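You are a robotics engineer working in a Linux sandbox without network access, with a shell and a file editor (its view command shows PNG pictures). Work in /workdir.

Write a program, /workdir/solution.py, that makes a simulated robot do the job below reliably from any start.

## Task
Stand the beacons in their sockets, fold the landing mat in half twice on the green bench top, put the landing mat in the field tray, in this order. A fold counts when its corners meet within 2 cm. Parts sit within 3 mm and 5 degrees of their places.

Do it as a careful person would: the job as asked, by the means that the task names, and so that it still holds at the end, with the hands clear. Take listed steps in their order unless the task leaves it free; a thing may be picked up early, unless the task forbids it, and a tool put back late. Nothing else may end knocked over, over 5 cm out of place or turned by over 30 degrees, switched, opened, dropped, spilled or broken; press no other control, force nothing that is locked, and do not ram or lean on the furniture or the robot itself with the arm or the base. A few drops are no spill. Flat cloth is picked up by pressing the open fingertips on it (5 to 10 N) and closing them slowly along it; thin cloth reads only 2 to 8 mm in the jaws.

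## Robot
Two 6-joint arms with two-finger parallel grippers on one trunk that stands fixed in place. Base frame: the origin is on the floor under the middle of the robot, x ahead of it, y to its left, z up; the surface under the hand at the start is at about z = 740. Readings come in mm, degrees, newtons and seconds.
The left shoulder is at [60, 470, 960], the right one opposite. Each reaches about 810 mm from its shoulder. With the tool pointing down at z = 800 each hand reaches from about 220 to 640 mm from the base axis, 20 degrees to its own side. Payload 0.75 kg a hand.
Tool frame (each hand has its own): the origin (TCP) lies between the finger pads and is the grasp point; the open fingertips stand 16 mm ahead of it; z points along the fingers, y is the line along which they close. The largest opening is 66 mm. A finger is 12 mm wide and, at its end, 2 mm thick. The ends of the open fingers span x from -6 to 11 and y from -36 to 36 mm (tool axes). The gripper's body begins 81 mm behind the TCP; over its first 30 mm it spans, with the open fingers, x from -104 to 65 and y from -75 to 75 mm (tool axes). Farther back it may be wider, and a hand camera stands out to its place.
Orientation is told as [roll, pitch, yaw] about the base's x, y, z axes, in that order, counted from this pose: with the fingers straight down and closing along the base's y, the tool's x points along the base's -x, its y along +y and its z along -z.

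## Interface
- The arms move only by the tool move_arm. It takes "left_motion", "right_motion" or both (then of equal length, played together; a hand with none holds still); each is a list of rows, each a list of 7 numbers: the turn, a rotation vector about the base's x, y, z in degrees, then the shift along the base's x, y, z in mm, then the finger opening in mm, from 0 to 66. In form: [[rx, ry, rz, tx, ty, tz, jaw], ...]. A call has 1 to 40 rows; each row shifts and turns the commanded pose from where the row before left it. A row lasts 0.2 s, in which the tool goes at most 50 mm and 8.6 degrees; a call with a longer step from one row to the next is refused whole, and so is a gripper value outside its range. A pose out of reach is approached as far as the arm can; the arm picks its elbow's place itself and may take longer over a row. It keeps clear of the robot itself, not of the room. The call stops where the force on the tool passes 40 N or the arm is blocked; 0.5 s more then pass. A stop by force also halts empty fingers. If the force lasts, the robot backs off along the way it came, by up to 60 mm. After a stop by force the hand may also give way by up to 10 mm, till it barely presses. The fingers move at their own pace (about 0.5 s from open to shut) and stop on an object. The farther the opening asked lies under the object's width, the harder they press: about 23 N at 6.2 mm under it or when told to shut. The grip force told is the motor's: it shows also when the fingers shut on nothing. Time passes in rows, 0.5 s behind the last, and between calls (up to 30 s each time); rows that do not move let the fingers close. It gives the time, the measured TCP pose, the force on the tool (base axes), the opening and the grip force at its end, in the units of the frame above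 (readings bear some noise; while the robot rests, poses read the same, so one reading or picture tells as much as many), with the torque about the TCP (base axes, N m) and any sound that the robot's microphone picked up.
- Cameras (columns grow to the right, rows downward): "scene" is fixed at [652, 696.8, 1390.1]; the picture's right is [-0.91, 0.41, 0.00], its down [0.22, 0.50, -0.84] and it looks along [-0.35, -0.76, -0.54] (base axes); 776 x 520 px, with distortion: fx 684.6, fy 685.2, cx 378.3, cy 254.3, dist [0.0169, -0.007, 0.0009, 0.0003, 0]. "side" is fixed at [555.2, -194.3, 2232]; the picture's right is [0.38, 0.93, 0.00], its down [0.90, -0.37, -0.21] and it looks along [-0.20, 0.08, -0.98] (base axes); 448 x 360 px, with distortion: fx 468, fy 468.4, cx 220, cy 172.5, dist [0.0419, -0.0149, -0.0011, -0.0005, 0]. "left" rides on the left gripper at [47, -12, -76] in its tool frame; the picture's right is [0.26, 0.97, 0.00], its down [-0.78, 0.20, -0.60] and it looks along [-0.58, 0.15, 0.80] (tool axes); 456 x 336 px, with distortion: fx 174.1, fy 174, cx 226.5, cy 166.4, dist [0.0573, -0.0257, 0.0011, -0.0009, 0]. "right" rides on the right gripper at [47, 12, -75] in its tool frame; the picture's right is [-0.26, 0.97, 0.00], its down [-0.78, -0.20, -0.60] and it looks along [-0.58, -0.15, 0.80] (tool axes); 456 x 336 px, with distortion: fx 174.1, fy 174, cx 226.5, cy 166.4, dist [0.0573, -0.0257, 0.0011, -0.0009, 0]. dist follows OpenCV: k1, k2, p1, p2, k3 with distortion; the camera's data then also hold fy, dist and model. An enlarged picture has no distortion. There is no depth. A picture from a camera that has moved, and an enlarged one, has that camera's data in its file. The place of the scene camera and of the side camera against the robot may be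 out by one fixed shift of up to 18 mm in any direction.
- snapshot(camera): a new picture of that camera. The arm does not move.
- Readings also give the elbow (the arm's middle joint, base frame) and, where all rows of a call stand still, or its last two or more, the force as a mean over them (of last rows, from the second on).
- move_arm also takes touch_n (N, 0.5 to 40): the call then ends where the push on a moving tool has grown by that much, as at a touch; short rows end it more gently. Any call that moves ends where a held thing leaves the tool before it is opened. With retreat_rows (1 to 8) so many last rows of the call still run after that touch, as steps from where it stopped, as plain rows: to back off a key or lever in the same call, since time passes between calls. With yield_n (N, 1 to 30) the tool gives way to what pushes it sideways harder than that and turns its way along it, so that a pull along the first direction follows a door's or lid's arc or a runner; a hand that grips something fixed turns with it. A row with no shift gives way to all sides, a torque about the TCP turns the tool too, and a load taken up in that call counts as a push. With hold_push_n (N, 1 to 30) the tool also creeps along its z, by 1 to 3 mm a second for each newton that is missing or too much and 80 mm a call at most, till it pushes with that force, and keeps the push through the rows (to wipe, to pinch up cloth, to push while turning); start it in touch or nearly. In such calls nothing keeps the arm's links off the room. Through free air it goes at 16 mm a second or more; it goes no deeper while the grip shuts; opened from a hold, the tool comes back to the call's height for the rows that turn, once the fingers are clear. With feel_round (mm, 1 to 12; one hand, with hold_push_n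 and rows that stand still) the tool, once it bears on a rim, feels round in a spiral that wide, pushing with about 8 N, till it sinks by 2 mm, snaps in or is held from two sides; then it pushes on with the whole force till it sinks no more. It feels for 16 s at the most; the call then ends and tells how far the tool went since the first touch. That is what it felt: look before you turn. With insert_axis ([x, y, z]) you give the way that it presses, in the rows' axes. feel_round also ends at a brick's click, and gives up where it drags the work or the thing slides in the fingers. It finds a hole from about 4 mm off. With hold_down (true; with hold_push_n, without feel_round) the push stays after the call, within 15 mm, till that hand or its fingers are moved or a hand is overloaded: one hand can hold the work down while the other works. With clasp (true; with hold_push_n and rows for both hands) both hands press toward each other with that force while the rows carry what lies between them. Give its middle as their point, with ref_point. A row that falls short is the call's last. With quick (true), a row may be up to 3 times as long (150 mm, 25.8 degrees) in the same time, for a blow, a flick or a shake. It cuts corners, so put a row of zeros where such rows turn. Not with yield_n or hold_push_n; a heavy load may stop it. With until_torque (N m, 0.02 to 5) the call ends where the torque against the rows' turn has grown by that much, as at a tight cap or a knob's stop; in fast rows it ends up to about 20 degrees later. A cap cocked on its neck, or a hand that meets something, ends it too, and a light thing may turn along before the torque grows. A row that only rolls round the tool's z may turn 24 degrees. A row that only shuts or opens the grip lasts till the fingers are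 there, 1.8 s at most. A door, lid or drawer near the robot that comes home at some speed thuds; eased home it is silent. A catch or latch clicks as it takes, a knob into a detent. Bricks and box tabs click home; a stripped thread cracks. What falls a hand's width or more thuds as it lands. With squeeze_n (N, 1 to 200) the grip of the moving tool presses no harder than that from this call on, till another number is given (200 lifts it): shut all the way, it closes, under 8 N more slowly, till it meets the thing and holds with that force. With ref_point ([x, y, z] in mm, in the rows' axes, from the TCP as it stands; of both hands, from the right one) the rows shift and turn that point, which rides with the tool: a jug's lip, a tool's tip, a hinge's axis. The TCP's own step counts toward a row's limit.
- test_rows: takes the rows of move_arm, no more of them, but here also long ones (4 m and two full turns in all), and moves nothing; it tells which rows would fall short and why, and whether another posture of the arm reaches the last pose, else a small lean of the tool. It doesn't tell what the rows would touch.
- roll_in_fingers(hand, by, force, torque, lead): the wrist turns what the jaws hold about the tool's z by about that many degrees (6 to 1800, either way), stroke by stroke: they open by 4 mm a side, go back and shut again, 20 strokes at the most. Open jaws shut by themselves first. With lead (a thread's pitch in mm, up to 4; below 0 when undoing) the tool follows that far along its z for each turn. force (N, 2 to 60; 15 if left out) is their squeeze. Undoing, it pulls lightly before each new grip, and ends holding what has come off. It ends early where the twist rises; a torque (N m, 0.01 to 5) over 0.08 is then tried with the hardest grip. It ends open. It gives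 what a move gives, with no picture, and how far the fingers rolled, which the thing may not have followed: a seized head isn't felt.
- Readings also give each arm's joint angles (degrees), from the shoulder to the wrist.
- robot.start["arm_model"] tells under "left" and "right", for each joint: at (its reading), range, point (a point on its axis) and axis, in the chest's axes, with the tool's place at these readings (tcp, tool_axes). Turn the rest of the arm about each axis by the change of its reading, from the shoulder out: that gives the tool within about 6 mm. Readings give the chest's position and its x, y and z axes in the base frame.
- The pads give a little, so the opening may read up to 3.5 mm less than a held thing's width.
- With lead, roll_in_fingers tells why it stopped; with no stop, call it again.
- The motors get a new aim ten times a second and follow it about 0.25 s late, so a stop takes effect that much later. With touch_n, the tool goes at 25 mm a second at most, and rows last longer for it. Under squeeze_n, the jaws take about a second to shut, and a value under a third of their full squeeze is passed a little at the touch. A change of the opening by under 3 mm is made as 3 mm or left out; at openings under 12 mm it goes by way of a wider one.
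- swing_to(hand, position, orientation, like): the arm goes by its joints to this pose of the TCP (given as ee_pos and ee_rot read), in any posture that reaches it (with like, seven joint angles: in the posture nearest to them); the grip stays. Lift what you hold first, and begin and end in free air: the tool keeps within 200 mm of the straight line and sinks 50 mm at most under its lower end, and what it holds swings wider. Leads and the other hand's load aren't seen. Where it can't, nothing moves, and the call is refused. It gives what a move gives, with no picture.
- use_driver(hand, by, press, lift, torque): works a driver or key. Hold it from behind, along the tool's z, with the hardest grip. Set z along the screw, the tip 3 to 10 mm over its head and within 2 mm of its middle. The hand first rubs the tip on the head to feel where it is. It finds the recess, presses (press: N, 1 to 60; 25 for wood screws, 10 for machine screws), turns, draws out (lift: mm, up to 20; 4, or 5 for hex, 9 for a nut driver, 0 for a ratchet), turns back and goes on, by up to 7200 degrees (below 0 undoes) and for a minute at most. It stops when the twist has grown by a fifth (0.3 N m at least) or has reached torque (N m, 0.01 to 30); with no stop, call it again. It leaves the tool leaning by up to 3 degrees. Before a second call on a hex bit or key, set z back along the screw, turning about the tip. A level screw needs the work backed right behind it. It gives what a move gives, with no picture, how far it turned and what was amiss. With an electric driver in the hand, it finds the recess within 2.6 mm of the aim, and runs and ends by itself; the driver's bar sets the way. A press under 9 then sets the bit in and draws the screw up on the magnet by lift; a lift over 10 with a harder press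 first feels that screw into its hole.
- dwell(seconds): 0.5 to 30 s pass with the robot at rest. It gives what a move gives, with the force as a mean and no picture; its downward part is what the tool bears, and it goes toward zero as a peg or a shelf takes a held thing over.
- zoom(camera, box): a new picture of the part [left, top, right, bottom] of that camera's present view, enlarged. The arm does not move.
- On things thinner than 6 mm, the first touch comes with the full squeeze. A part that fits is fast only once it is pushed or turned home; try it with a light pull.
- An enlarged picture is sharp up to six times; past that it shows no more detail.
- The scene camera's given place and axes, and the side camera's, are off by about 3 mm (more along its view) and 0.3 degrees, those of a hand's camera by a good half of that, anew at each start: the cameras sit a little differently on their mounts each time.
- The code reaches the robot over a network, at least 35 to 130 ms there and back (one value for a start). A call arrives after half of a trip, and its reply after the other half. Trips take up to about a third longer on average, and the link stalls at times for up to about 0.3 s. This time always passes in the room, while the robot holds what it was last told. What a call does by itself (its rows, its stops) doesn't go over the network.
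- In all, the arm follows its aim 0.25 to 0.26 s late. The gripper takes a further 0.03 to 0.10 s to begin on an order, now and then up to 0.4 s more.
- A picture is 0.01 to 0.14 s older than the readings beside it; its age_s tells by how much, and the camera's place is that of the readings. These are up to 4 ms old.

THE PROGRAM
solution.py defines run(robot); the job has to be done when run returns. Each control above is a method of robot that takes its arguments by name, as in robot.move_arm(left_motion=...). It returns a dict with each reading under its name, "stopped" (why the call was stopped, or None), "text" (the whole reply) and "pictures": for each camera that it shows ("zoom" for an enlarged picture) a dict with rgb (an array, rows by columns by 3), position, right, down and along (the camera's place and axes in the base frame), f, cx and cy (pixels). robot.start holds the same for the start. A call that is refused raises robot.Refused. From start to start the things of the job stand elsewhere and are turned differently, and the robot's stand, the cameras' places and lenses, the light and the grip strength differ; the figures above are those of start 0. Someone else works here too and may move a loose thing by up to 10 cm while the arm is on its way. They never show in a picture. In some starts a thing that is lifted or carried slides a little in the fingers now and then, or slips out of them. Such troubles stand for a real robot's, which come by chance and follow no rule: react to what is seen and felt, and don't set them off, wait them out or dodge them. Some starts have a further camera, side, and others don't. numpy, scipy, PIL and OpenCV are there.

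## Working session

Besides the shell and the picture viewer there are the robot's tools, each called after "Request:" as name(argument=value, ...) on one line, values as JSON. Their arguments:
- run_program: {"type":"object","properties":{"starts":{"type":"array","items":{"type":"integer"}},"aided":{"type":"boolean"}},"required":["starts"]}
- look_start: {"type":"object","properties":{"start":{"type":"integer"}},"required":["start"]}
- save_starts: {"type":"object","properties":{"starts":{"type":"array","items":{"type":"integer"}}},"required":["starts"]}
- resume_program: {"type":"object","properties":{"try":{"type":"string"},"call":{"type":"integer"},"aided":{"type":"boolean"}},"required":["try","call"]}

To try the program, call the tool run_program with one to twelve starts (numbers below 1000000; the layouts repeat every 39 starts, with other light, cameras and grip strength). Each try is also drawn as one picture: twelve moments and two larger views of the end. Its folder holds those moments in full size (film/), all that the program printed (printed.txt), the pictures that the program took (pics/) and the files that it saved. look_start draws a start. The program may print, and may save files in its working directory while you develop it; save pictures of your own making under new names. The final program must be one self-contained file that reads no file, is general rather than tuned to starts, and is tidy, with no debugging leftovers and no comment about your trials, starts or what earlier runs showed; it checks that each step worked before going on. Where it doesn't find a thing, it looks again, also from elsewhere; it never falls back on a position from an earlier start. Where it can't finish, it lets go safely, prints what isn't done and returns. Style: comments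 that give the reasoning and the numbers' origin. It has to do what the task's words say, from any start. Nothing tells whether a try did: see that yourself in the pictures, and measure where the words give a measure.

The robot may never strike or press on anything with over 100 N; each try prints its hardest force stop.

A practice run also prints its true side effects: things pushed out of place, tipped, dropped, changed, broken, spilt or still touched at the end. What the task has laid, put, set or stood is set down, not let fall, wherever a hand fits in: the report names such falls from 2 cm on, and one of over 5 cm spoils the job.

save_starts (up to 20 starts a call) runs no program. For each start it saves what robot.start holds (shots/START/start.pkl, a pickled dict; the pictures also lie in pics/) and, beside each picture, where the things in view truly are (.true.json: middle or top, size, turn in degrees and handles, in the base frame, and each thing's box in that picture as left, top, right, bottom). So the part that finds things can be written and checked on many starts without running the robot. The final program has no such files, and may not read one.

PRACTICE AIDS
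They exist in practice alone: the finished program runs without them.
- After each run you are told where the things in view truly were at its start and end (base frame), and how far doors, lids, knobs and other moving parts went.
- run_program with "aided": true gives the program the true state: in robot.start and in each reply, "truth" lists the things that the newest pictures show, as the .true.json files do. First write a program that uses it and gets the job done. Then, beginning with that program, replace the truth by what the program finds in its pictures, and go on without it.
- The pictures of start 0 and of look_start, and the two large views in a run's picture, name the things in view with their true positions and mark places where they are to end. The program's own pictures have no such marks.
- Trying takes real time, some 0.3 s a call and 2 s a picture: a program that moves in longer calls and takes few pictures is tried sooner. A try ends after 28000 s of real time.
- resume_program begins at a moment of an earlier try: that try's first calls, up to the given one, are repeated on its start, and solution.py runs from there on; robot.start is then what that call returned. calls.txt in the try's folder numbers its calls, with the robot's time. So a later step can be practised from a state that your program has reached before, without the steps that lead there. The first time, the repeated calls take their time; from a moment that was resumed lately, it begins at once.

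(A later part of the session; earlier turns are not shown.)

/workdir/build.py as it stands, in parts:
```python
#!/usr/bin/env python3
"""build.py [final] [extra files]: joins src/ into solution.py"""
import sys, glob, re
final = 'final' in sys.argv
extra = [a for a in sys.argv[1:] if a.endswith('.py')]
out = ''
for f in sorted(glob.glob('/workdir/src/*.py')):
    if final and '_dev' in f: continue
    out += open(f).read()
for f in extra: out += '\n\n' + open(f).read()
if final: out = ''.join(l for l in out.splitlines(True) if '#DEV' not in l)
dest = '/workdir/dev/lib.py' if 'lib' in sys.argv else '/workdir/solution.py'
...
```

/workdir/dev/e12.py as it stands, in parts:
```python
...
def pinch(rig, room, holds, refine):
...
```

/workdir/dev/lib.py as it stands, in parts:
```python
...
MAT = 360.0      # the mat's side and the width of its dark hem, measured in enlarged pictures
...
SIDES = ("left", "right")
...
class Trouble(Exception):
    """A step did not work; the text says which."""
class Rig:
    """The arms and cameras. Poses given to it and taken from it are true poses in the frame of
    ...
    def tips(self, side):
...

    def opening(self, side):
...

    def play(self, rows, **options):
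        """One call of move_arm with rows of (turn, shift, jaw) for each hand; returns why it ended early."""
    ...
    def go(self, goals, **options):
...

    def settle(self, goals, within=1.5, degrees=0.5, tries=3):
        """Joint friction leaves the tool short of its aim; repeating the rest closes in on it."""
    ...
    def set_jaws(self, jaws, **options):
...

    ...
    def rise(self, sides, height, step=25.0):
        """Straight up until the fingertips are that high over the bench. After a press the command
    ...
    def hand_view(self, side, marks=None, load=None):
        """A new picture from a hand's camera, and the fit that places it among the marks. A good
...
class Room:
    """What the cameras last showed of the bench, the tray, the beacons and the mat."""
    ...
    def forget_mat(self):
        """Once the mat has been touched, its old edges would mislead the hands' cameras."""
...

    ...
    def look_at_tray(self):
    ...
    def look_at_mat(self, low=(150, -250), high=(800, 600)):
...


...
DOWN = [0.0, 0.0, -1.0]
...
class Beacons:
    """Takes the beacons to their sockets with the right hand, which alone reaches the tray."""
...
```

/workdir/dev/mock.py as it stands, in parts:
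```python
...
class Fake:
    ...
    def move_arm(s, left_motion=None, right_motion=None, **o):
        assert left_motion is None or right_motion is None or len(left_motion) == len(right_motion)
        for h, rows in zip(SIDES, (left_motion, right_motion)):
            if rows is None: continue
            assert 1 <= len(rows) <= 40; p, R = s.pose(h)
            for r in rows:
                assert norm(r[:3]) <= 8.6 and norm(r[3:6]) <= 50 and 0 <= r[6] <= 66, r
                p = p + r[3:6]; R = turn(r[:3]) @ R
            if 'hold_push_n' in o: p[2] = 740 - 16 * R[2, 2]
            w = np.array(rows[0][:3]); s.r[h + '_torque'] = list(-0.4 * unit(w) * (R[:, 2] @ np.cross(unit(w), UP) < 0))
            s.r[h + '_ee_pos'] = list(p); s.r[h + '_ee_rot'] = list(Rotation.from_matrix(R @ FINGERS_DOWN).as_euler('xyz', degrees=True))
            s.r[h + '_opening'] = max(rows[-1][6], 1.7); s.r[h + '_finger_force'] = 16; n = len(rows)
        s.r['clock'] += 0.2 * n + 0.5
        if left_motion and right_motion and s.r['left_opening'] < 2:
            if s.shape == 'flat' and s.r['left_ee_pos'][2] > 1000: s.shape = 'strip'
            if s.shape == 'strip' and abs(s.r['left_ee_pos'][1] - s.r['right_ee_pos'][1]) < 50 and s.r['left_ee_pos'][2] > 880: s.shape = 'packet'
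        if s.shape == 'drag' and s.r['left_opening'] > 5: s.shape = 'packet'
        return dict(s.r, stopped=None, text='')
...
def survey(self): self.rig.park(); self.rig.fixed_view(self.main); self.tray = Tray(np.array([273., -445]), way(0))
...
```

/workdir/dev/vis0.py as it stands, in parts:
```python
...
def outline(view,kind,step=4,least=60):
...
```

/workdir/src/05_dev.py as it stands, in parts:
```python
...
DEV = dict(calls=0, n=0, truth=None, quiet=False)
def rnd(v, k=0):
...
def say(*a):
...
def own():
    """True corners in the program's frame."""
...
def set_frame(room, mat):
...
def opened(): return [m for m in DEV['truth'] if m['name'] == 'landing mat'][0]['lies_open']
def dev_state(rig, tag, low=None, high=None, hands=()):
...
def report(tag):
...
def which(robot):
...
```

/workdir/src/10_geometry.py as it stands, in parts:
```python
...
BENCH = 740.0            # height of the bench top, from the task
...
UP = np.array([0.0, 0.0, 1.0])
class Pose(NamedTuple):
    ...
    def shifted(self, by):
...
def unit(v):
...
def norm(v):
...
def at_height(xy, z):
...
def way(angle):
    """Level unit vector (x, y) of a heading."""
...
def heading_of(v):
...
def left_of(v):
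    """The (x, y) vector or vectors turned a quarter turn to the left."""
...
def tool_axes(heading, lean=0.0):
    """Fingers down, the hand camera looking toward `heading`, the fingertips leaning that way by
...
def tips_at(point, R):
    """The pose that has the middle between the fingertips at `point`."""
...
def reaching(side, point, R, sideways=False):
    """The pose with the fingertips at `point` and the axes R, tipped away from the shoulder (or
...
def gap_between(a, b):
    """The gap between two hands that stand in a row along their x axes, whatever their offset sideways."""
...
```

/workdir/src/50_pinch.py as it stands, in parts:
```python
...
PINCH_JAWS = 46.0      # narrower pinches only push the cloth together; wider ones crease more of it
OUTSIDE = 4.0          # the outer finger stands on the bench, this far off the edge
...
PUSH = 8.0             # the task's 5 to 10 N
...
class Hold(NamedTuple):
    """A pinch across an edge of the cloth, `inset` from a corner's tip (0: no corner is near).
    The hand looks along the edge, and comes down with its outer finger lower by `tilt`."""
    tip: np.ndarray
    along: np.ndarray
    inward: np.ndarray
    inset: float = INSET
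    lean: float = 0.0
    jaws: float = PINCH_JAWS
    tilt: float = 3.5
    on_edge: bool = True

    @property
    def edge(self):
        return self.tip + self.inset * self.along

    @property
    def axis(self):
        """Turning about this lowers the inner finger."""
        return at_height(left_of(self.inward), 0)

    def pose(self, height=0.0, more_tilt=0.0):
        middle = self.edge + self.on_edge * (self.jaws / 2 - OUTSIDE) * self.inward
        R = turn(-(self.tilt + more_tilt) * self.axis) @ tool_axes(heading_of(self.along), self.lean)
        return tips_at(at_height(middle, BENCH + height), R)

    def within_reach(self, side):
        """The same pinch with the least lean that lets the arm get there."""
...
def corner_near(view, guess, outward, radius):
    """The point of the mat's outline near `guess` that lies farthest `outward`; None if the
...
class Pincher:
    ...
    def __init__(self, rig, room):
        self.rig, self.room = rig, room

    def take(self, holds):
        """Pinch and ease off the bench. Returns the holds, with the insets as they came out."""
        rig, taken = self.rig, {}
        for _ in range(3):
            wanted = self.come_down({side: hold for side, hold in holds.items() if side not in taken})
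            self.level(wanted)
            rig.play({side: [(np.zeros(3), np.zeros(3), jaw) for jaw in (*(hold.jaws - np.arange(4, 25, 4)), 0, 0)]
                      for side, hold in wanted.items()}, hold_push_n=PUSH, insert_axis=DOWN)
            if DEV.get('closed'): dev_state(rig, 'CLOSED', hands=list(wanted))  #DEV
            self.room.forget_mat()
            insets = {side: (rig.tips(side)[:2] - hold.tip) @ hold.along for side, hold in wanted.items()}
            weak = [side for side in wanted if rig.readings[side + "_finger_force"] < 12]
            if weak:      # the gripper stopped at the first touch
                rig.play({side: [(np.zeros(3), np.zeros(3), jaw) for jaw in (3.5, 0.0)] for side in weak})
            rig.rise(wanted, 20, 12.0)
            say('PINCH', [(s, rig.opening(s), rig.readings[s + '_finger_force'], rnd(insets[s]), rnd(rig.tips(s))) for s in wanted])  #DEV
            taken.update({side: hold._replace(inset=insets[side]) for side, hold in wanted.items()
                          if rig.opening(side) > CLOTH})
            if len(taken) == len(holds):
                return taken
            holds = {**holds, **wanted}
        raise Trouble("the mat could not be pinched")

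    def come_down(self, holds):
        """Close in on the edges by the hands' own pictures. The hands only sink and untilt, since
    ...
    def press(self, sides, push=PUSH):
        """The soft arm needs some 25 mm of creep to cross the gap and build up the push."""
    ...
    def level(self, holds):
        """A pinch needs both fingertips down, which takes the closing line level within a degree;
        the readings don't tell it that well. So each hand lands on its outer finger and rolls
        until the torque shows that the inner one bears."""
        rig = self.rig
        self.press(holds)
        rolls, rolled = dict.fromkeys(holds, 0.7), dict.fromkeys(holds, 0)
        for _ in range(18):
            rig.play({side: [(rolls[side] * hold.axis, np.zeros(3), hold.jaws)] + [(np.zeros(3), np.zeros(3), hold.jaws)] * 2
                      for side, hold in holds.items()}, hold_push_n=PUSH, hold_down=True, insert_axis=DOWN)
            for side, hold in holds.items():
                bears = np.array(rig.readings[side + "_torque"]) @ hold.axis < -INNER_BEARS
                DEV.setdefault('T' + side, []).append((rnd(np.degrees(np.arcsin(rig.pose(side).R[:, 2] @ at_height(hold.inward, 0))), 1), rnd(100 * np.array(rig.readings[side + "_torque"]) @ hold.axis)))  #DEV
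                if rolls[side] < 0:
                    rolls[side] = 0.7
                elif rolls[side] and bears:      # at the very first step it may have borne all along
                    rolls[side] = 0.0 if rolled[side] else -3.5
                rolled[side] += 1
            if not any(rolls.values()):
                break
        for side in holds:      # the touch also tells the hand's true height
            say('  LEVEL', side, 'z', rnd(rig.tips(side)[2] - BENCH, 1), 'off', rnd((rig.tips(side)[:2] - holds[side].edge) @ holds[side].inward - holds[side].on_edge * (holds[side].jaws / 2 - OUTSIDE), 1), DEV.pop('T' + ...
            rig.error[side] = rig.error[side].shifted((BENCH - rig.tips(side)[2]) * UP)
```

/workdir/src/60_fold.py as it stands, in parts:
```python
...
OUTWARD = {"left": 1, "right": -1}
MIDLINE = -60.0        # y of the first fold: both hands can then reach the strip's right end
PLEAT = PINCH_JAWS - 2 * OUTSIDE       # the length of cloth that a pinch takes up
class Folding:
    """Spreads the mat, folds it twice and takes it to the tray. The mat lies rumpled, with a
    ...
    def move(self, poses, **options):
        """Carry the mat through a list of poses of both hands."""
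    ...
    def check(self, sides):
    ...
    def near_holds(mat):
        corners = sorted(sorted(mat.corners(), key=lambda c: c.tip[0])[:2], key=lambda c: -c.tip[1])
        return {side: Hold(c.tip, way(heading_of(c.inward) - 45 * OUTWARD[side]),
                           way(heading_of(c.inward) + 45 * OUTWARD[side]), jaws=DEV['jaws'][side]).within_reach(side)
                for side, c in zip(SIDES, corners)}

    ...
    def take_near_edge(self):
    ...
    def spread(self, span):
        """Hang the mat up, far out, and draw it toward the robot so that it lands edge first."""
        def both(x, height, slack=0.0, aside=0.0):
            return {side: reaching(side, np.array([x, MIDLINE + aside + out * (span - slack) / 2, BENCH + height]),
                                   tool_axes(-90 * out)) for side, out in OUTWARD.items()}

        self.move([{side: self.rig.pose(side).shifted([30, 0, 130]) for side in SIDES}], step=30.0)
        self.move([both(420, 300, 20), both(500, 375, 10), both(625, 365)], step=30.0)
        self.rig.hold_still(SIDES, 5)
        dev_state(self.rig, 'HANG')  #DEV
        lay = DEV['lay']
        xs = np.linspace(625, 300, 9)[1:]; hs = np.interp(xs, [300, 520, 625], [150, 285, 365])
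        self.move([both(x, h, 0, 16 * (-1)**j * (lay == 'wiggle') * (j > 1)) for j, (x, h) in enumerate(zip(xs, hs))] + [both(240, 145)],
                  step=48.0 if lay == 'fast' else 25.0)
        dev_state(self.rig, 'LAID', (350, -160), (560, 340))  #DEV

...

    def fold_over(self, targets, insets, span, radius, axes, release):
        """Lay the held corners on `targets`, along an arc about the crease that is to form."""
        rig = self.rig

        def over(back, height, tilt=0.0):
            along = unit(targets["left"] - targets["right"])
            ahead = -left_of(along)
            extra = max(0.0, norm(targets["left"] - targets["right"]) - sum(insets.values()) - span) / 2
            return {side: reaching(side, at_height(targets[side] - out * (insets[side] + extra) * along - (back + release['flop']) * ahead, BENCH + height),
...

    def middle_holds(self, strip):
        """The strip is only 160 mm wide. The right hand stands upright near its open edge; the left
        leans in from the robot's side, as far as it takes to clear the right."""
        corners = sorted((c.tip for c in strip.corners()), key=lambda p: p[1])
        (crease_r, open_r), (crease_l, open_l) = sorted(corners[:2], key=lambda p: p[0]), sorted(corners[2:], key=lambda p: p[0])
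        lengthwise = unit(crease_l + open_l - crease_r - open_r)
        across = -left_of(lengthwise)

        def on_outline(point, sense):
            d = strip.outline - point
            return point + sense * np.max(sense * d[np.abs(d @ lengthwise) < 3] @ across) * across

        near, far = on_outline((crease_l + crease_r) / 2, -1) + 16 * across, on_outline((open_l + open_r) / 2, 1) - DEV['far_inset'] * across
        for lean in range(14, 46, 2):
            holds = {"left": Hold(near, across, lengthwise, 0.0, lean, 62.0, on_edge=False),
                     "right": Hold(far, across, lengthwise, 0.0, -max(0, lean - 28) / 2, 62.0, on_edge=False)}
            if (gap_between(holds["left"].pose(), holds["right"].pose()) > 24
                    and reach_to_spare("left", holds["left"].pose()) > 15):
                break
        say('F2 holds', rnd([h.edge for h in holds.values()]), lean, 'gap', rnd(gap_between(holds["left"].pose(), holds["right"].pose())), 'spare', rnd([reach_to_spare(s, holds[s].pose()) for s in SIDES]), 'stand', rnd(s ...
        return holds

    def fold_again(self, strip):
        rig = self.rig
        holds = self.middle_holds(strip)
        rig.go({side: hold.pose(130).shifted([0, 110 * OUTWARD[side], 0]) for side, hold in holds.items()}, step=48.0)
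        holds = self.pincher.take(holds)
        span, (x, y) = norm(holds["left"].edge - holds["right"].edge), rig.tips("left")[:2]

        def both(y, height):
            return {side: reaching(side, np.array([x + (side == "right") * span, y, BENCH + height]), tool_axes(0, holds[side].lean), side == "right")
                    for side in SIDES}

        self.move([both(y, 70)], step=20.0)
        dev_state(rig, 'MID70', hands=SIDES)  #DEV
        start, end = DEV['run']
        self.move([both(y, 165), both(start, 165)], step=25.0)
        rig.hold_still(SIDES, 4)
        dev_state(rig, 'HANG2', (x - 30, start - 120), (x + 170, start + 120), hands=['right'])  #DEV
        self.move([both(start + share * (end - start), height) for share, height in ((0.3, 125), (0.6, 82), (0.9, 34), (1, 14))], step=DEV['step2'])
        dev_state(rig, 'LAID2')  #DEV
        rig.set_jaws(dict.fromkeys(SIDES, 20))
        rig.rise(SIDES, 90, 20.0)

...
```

View /workdir/view/c.png

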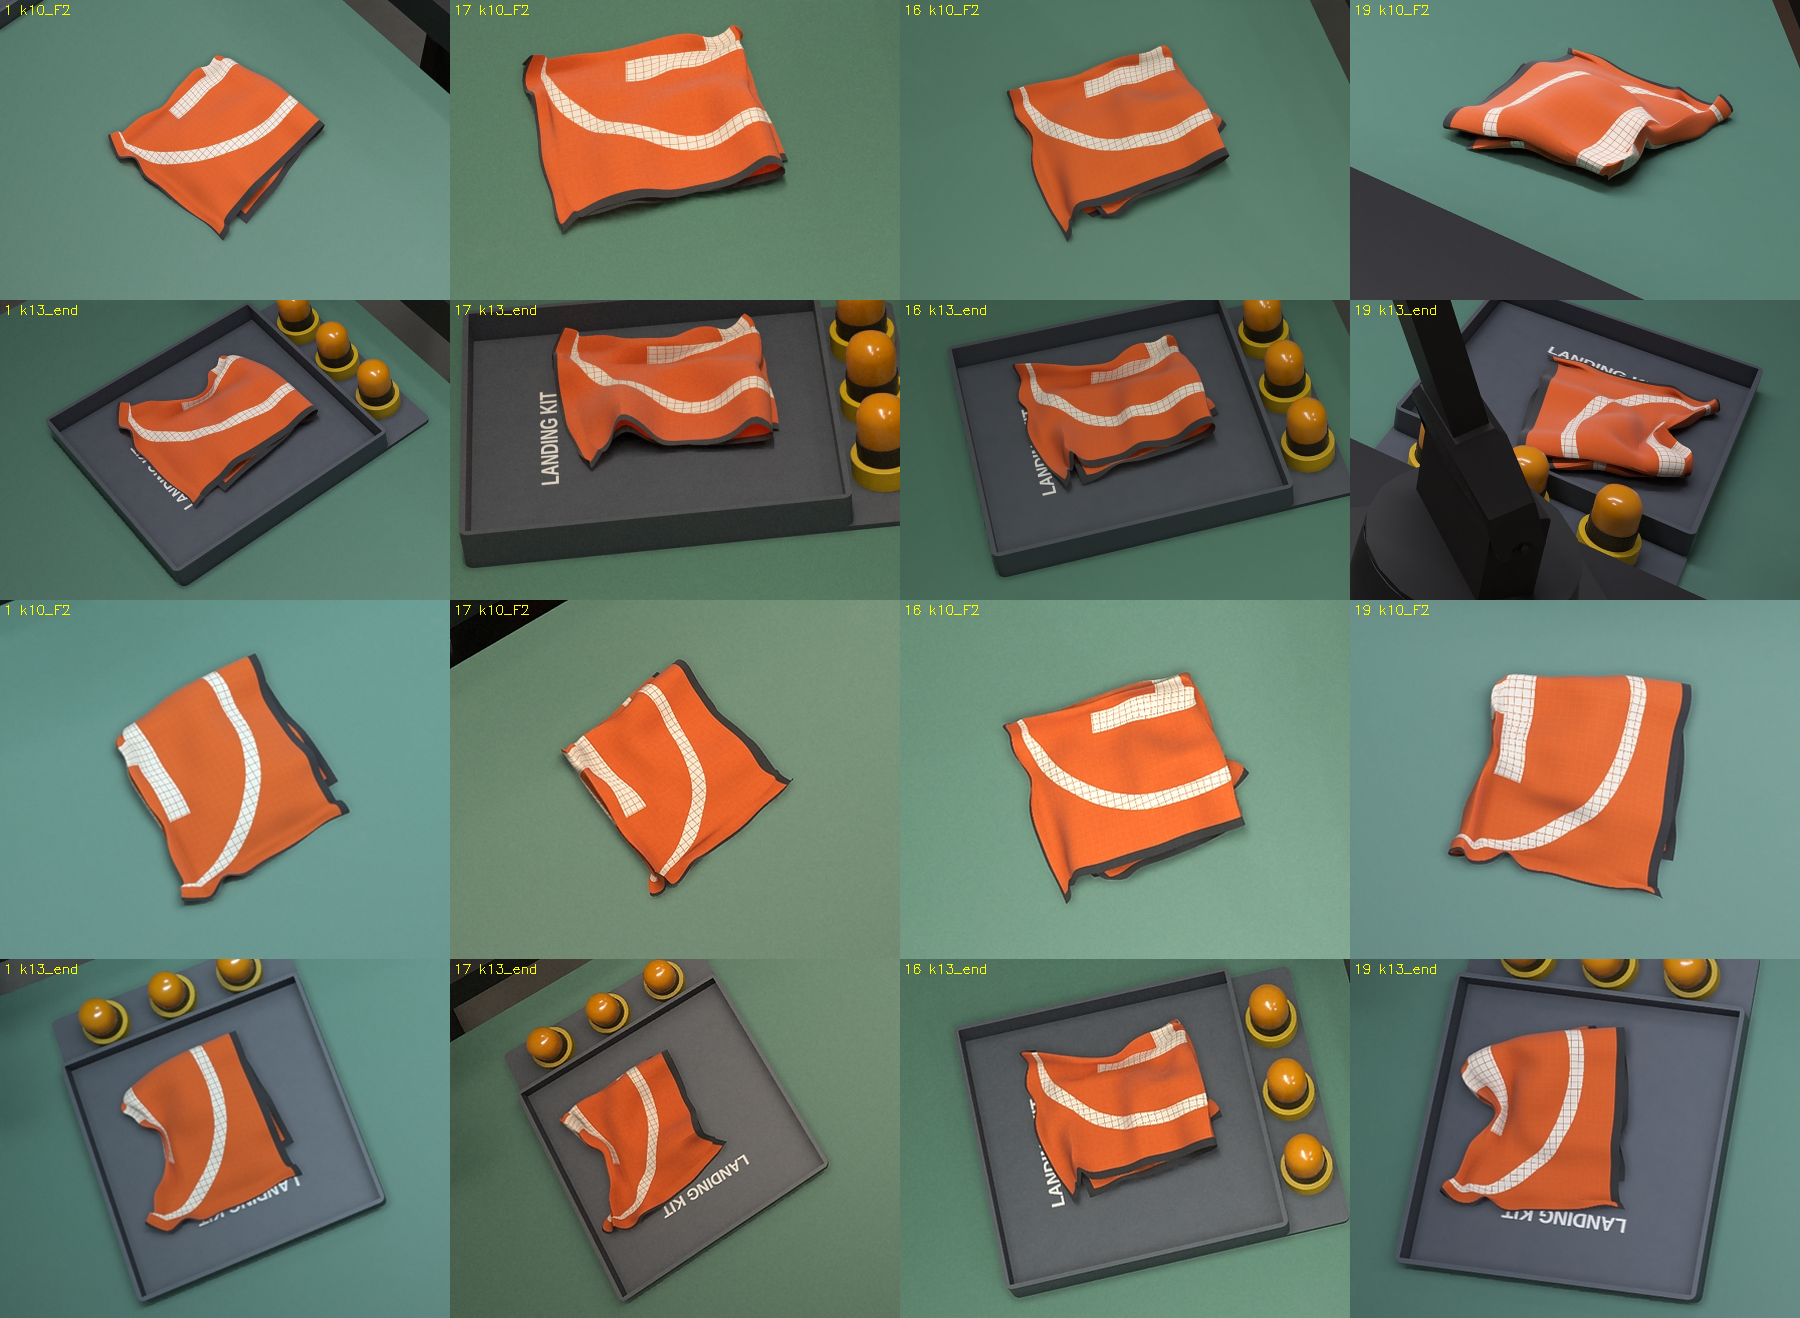

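```bash
cd /workdir && cp src/60_fold.py dev/old_60_midlift.py && python3 - <<'E'
import re
p='src/50_pinch.py'; s=open(p).read()
s=s.replace("    on_edge: bool = True\n","    on_edge: bool = True\n    outside: float = OUTSIDE\n")
s=s.replace("self.on_edge * (self.jaws / 2 - OUTSIDE)","self.on_edge * (self.jaws / 2 - self.outside)")
s=s.replace("(holds[side].jaws / 2 - OUTSIDE)","(holds[side].jaws / 2 - holds[side].outside)")
s=s.replace('''    def take(self, holds):
        """Pinch and ease off the bench. Returns the holds, with the insets as they came out."""
        rig, taken = self.rig, {}
        for _ in range(3):
            wanted = self.come_down({side: hold for side, hold in holds.items() if side not in taken})
            self.level(wanted)
            rig.play({side: [(np.zeros(3), np.zeros(3), jaw) for jaw in (*(hold.jaws - np.arange(4, 25, 4)), 0, 0)]
                      for side, hold in wanted.items()}, hold_push_n=PUSH, insert_axis=DOWN)
            if DEV.get('closed'): dev_state(rig, 'CLOSED', hands=list(wanted))  #DEV
            self.room.forget_mat()
''','''    def pinch(self, holds, level=True):
        rig = self.rig
        holds = self.come_down(holds)
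        self.level(holds) if level else self.press(holds, 3.0)
        if DEV.get('down'): brief(rig, 'DOWN', list(holds)[0])  #DEV
        rig.play({side: [(np.zeros(3), np.zeros(3), jaw) for jaw in (*(hold.jaws - np.arange(4, 25, 4)), 0, 0)]
                  for side, hold in holds.items()}, hold_push_n=PUSH if level else 3.0, insert_axis=DOWN)
        if DEV.get('down'): brief(rig, 'SHUT %.1f' % rig.opening(list(holds)[0]), list(holds)[0])  #DEV
        self.room.forget_mat()
        return holds

    def take(self, holds, level=True):
        """Pinch and ease off the bench. Returns the holds, with the insets as they came out."""
        rig, taken = self.rig, {}
        for attempt in range(3):
            wanted = self.pinch({side: hold for side, hold in holds.items() if side not in taken}, level or attempt > 0)
''')
s=s.replace("        self.rig, self.room = rig, room\n\n    def pinch","        self.rig, self.room = rig, room\n\n    def pinch")
s=s.replace("    on_edge: bool = True\n","    floor: float = BENCH\n    on_edge: bool = True\n").replace("at_height(middle, BENCH + height), R)","at_height(middle, self.floor + height), R)")
s=s.replace("rig.error[side].shifted((BENCH - rig.tips(side)[2]) * UP)","rig.error[side].shifted((holds[side].floor - rig.tips(side)[2]) * UP)")
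open(p,'w').write(s)

p='src/60_fold.py'; s=open(p).read()
s=s.replace("MIDLINE = -60.0","MIDLINE = -55.0")
a=s.index("        lay = DEV['lay']"); b=s.index("        dev_state(self.rig, 'LAID'")
s=s[:a]+"        self.move([both(505, 285), both(295, 150), both(240, 140)], step=25.0)\n"+s[b:]
s=s.replace("both(500, 375, 10), both(625, 365)]","both(500, 375, 10), both(610, 365)]").replace("        dev_state(self.rig, 'HANG')  #DEV\n","")
s=s.replace("jaws=DEV['jaws'][side])","jaws=54.0 if side == \"left\" else PINCH_JAWS)")
a=s.index("    def fold_over("); b=s.index("    def middle_holds(")
s=s[:a]+'''    def fold_over(self, targets, insets, span):
        """Lay the held corners on `targets`, along an arc about the crease that is to form."""
        rig, radius = self.rig, (MAT - PLEAT) / 2

        def over(back, height):
            along = unit(targets["left"] - targets["right"])
            extra = max(0.0, norm(targets["left"] - targets["right"]) - sum(insets.values()) - span) / 2
            return {side: reaching(side, at_height(targets[side] - out * (insets[side] + extra) * along
                                                   + (back - DEV['beyond'][side]) * left_of(along), BENCH + height),
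                                   tool_axes(heading_of(-out * along))) for side, out in OUTWARD.items()}

        def arc(angle):
            forward, height = (radius - 14) * way(angle)
            return over(radius - forward, height)

        for angles, reach in (((100, 80), 80), ((50,), 45)):
            self.move([arc(angle) for angle in angles], step=25.0)
            along = unit(targets["left"] - targets["right"])
            for side, out in OUTWARD.items():
                view = rig.hand_view(side)[0]
                tip = corner_near(view, targets[side], out * along - left_of(along), reach)
                targets[side] = targets[side] if tip is None else tip
                say('AIM', side, tip is not None, rnd(targets[side]), 'nearest true', rnd(min(own()[:, :2] - targets[side], key=norm)))  #DEV
        self.move([arc(28), over(5, 32)], step=18.0)
        self.move([over(0, 17)])
        rig.settle(over(0, 9), within=2.5, degrees=2, tries=2)
        self.check(SIDES)
        DEV['tips'] = {s: rig.tips(s) for s in SIDES}; dev_state(rig, 'BEFORE', hands=['right']); say('  aim', rnd(list(targets.values())), 'insets', rnd(list(insets.values())))  #DEV
        rig.set_jaws(dict.fromkeys(SIDES, 10))
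        back = at_height(left_of(unit(targets["left"] - targets["right"])), 0)
        rig.go({side: rig.pose(side).shifted(36 * back) for side in SIDES}, step=9.0)
        rig.rise(SIDES, 90, 20.0)
        return (targets["left"] + targets["right"]) / 2

    def fold_once(self):
        holds = self.take_near_edge()
        insets = {side: hold.inset for side, hold in holds.items()}
        span = MAT - sum(insets.values()) - 3
        self.spread(span)
        targets = {side: np.array([455.0, MIDLINE + 172 * out]) for side, out in OUTWARD.items()}
        return self.fold_over(targets, {side: inset + 1 for side, inset in insets.items()}, span + 3)

'''+s[b:]
s=s.replace("def middle_holds(self, strip):","def middle_holds(self, strip, lower_edge):")
a=s.index("        near, far = on_outline("); b=s.index("        say('F2 holds'")
s=s[:a]+'''        near, far = on_outline((crease_l + crease_r) / 2, -1) + 16 * across, on_outline((open_l + open_r) / 2, 1)
        far = far - (24 + np.clip((far - lower_edge) @ across, 0, 20)) * across
        near, far = near + DEV['shift'] * lengthwise, far + DEV['shift'] * lengthwise
        for lean in range(14, 46, 2):
            holds = {"left": Hold(near, across, lengthwise, 0.0, lean, DEV['midjaws'], on_edge=False),
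                     "right": Hold(far, across, lengthwise, 0.0, -max(0, lean - 28) / 2, DEV['midjaws'], on_edge=False)}
            if gap_between(holds["left"].pose(), holds["right"].pose()) > 24:
                break
'''+s[b:]
a=s.index("    def fold_again(")
s=s[:a]+'''    def fold_again(self, strip, lower_edge):
        rig = self.rig
        holds = self.middle_holds(strip, lower_edge)
        rig.go({side: hold.pose(130).shifted([0, 110 * OUTWARD[side], 0]) for side, hold in holds.items()}, step=48.0)
        holds = self.pincher.take(holds)
        span, (x, y) = norm((rig.tips("left") - rig.tips("right"))[:2]) + DEV['taut'], rig.tips("left")[:2]

        def both(y, height):
            return {side: reaching(side, np.array([x + (side == "right") * span, y, BENCH + height]), tool_axes(0, holds[side].lean), side == "right")
                    for side in SIDES}

        self.move([both(y, 70)], step=20.0)
        self.move([both(y, 160), both(60, 160)], step=25.0)
        rig.settle(both(60, 160), within=4, degrees=3, tries=2)
        dev_state(rig, 'HANG2')  #DEV
        for y, height in ((5, 120), (-50, 80), (-105, 34)):
            self.move([both(y, height)], step=20.0)
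        rig.settle(both(-120, 12), within=4, degrees=3, tries=2)
        dev_state(rig, 'LAID2')  #DEV
        rig.set_jaws(dict.fromkeys(SIDES, 20))
        rig.rise(SIDES, 90, 20.0)

    def close_corners(self, packet, side, kind, floor=BENCH):
        rig = self.rig
        corners = [c.tip for c in packet.corners()]
        k = int(np.argmax(np.sum(corners, 1)))
        tip, (spine, crease) = corners[k], (corners[k - 1], corners[(k + 1) % 4])
        diagonal = unit(unit(tip - spine) + unit(tip - crease))
        a, b = way(heading_of(diagonal) + 45), way(heading_of(diagonal) - 45)
        near = packet.outline[norm(packet.outline - tip) < 40]
        hull = np.max(near @ a) * a + np.max(near @ b) * b
        jaws = DEV['gjaws']
        if kind[0] == 'd':
            hold = Hold(tip, -left_of(diagonal), -diagonal, 0.0, jaws=jaws, outside=-5.0)
        elif kind[0] == 'v':
            hold = Hold(hull - 24 * diagonal, diagonal, left_of(diagonal), 0.0, jaws=jaws, on_edge=False)
        elif kind[0] == 'x':
            hold = Hold(hull - 16 * a, a if side == "right" else -a, -b, 0.0, jaws=jaws, outside=-5.0 if kind[1:] else 4.0)
        else:
            hold = Hold(hull - 16 * b, b, -a, 0.0, jaws=jaws, outside=-5.0 if kind[1:] else 4.0)
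        hold = hold._replace(floor=floor).within_reach(side)
        say('G', kind, 'tip', rnd(tip), 'hull', rnd(hull), 'edge', rnd(hold.edge), 'lean', hold.lean)  #DEV
        self.pincher.pinch({side: hold})
        rig.rise([side], floor - BENCH + 10, 12.0)
        rig.set_jaws({side: 16})
        rig.rise([side], 80, 20.0)

    # ---- into the tray

    def stow(self, packet):
        """Taken by its last crease, the packet trails with its layers in place."""
        rig, room = self.rig, self.room
        corners = sorted((c.tip for c in packet.corners()), key=lambda p: p[1])
        near, far = sorted(corners[:2], key=lambda p: p[0])
        along = way(np.clip(heading_of(far - near), -25, 25))
        inward = left_of(along)
        depth = (np.mean(corners[2:], 0) - (near + far) / 2) @ inward
        room.look_at_tray()
        self.pincher.take({"right": Hold((near + far) / 2, along, inward, 0.0, jaws=DEV['sjaws'], tilt=0.0, outside=6.0).within_reach("right")}, level=False)
        tray = room.tray

        def at(left, height):
            return {"right": tips_at(at_height(tray.middle + left * left_of(tray.ahead), BENCH + height), tool_axes(heading_of(tray.ahead)))}

        end = -(depth / 2 + 5)
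        dev_state(rig, 'SPINE')  #DEV
        rig.rise(["right"], 25)
        self.move([at(235, 30), at(160, 58), at(0, 58), at(end + 15, 38)], step=15.0)
        rig.settle(at(end, 16), within=3, degrees=2)
        rig.set_jaws({"right": 20})
        rig.rise(["right"], 90, 20.0)
'''
open(p,'w').write(s)
E
cat >> src/05_dev.py <<'E'
def brief(rig, tag, side):
    rig.hand_view(side); t = own(); say('  ' + tag, rnd(t - [*rig.tips(side)[:2], 0]), 'tips', rnd(rig.tips(side) - [0, 0, 740]), 'spread', rnd(spread(t)))
E
cat > dev/e19.py <<'E'
STARTS = [1, 17, 3, 6, 7, 20, 11, 14, 16, 19, 24, 33]
def run(robot):
    try: job(robot)
    except Trouble as t: say('GAVE UP', t); print('GAVE UP', t)
def job(robot):
    n = STARTS.index(which(robot)); DEV['quiet'] = True
    DEV['beyond'] = dict(left=-5, right=11); DEV['shift'] = 4; DEV['midjaws'] = 58.0; DEV['taut'] = (0, 8)[n // 6]; DEV['gjaws'] = 50.0; DEV['sjaws'] = (30.0, 38.0)[n // 3 % 2]
    kinds = (('d', 'v'), ('x', 'y'), ('xo', 'yo'))[n % 3]
    say('VAR', kinds, DEV['taut'], DEV['sjaws'])
    rig = Rig(robot); room = Room(rig); room.survey(); set_frame(room, room.look_at_mat())
    Beacons(rig, room).run(); say('BEACONS done', rig.readings['clock'])
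    f = Folding(rig, room)
    lower = f.fold_once()
    strip = f.look((200, -300), (600, 200)); t = own(); dev_state(rig, 'F1', (290, -250), (510, 130))
    say('FOLD1 err', rnd(t[0] - t[3]), rnd(t[1] - t[2]), 'open', opened())
    f.fold_again(strip, lower)
    def look(tag, low=(220, -280), high=(580, 180)):
        packet = f.look(low, high); c = own()[:, :2].mean(0) - 25; dev_state(rig, tag, c - 85, c + 85); report(tag + '='); return packet
    packet = look('F2')
    if spread(own()) > 90: raise Trouble('fold 2')
    DEV['down'] = True
    for k, kind in enumerate(kinds):
        f.close_corners(packet, 'left', kind); packet = look('G%d' % k)
    DEV['down'] = False
    f.stow(packet); c = room.tray.middle; look('IN', c - 140, c + 140)
E
./build.py dev/e19.py && sed -i "s/s.shape = 'packet'\$/s.shape = 'packet'/" dev/mock.py && tail -12 dev/mock.py | cut -c1-200; timeout 500 python3 dev/mock.py 0 1 2 2>&1 | tail; grep -E "^(G |F2 h|GAVE|IN)" /tmp/mock/log.txt | cut -c1-170
```

```text
/workdir/solution.py 1648 lines
        if camera in SIDES:
            p, R = s.pose(camera); c['position'] = p + R @ s.cam[camera][0]; c['right'], c['down'], c['along'] = s.cam[camera][1] @ R.T
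        return dict(pictures={camera: s.draw(c)}, truth=s.truth())
    def zoom(s, camera, box):
        c = dict(st['pictures'][camera]); k = c['rgb'].shape[1] / (box[2] - box[0]); c.update(f=c['f'] * k, fy=c['f'] * k, cx=(c['cx'] - box[0]) * k, cy=(c['cy'] - box[1]) * k, dist=[0] * 5)
        return dict(pictures={'zoom': s.draw(c)}, truth=s.truth())
def survey(self): self.rig.park(); self.rig.fixed_view(self.main); self.tray = Tray(np.array([273., -445]), way(0))
Room.survey = survey; Room.look_at_tray = lambda self: None; Beacons.run = lambda self: None; Beacons.check = lambda self: None
if 'STARTS' in globals():
    for n in map(int, sys.argv[1:] or [0]):
        which = lambda robot: STARTS[n]; run(Fake())
else: run(Fake())
GAVE UP the mat was not found
GAVE UP the mat was not found
GAVE UP the mat was not found
F2 holds [[332, -56], [455, -56]] 30 gap 26 spare [28, 31] stand 44 true mid [315, -61, 0] [480, -61, 0]
G d tip [480, 53] hull [480, 55] edge [480, 53] lean 5
G v tip [480, 53] hull [480, 55] edge [463, 38] lean 0
GAVE UP the mat was not found
F2 holds [[332, -56], [455, -56]] 30 gap 26 spare [28, 31] stand 44 true mid [315, -61, 0] [480, -61, 0]
G x tip [480, 53] hull [480, 55] edge [480, 39] lean 10
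G y tip [480, 53] hull [480, 55] edge [464, 55] lean 5
GAVE UP the mat was not found
F2 holds [[332, -56], [455, -56]] 30 gap 26 spare [28, 31] stand 44 true mid [315, -61, 0] [480, -61, 0]
G xo tip [480, 53] hull [480, 55] edge [480, 39] lean 5
G yo tip [480, 53] hull [480, 55] edge [464, 55] lean 5
GAVE UP the mat was not found
```

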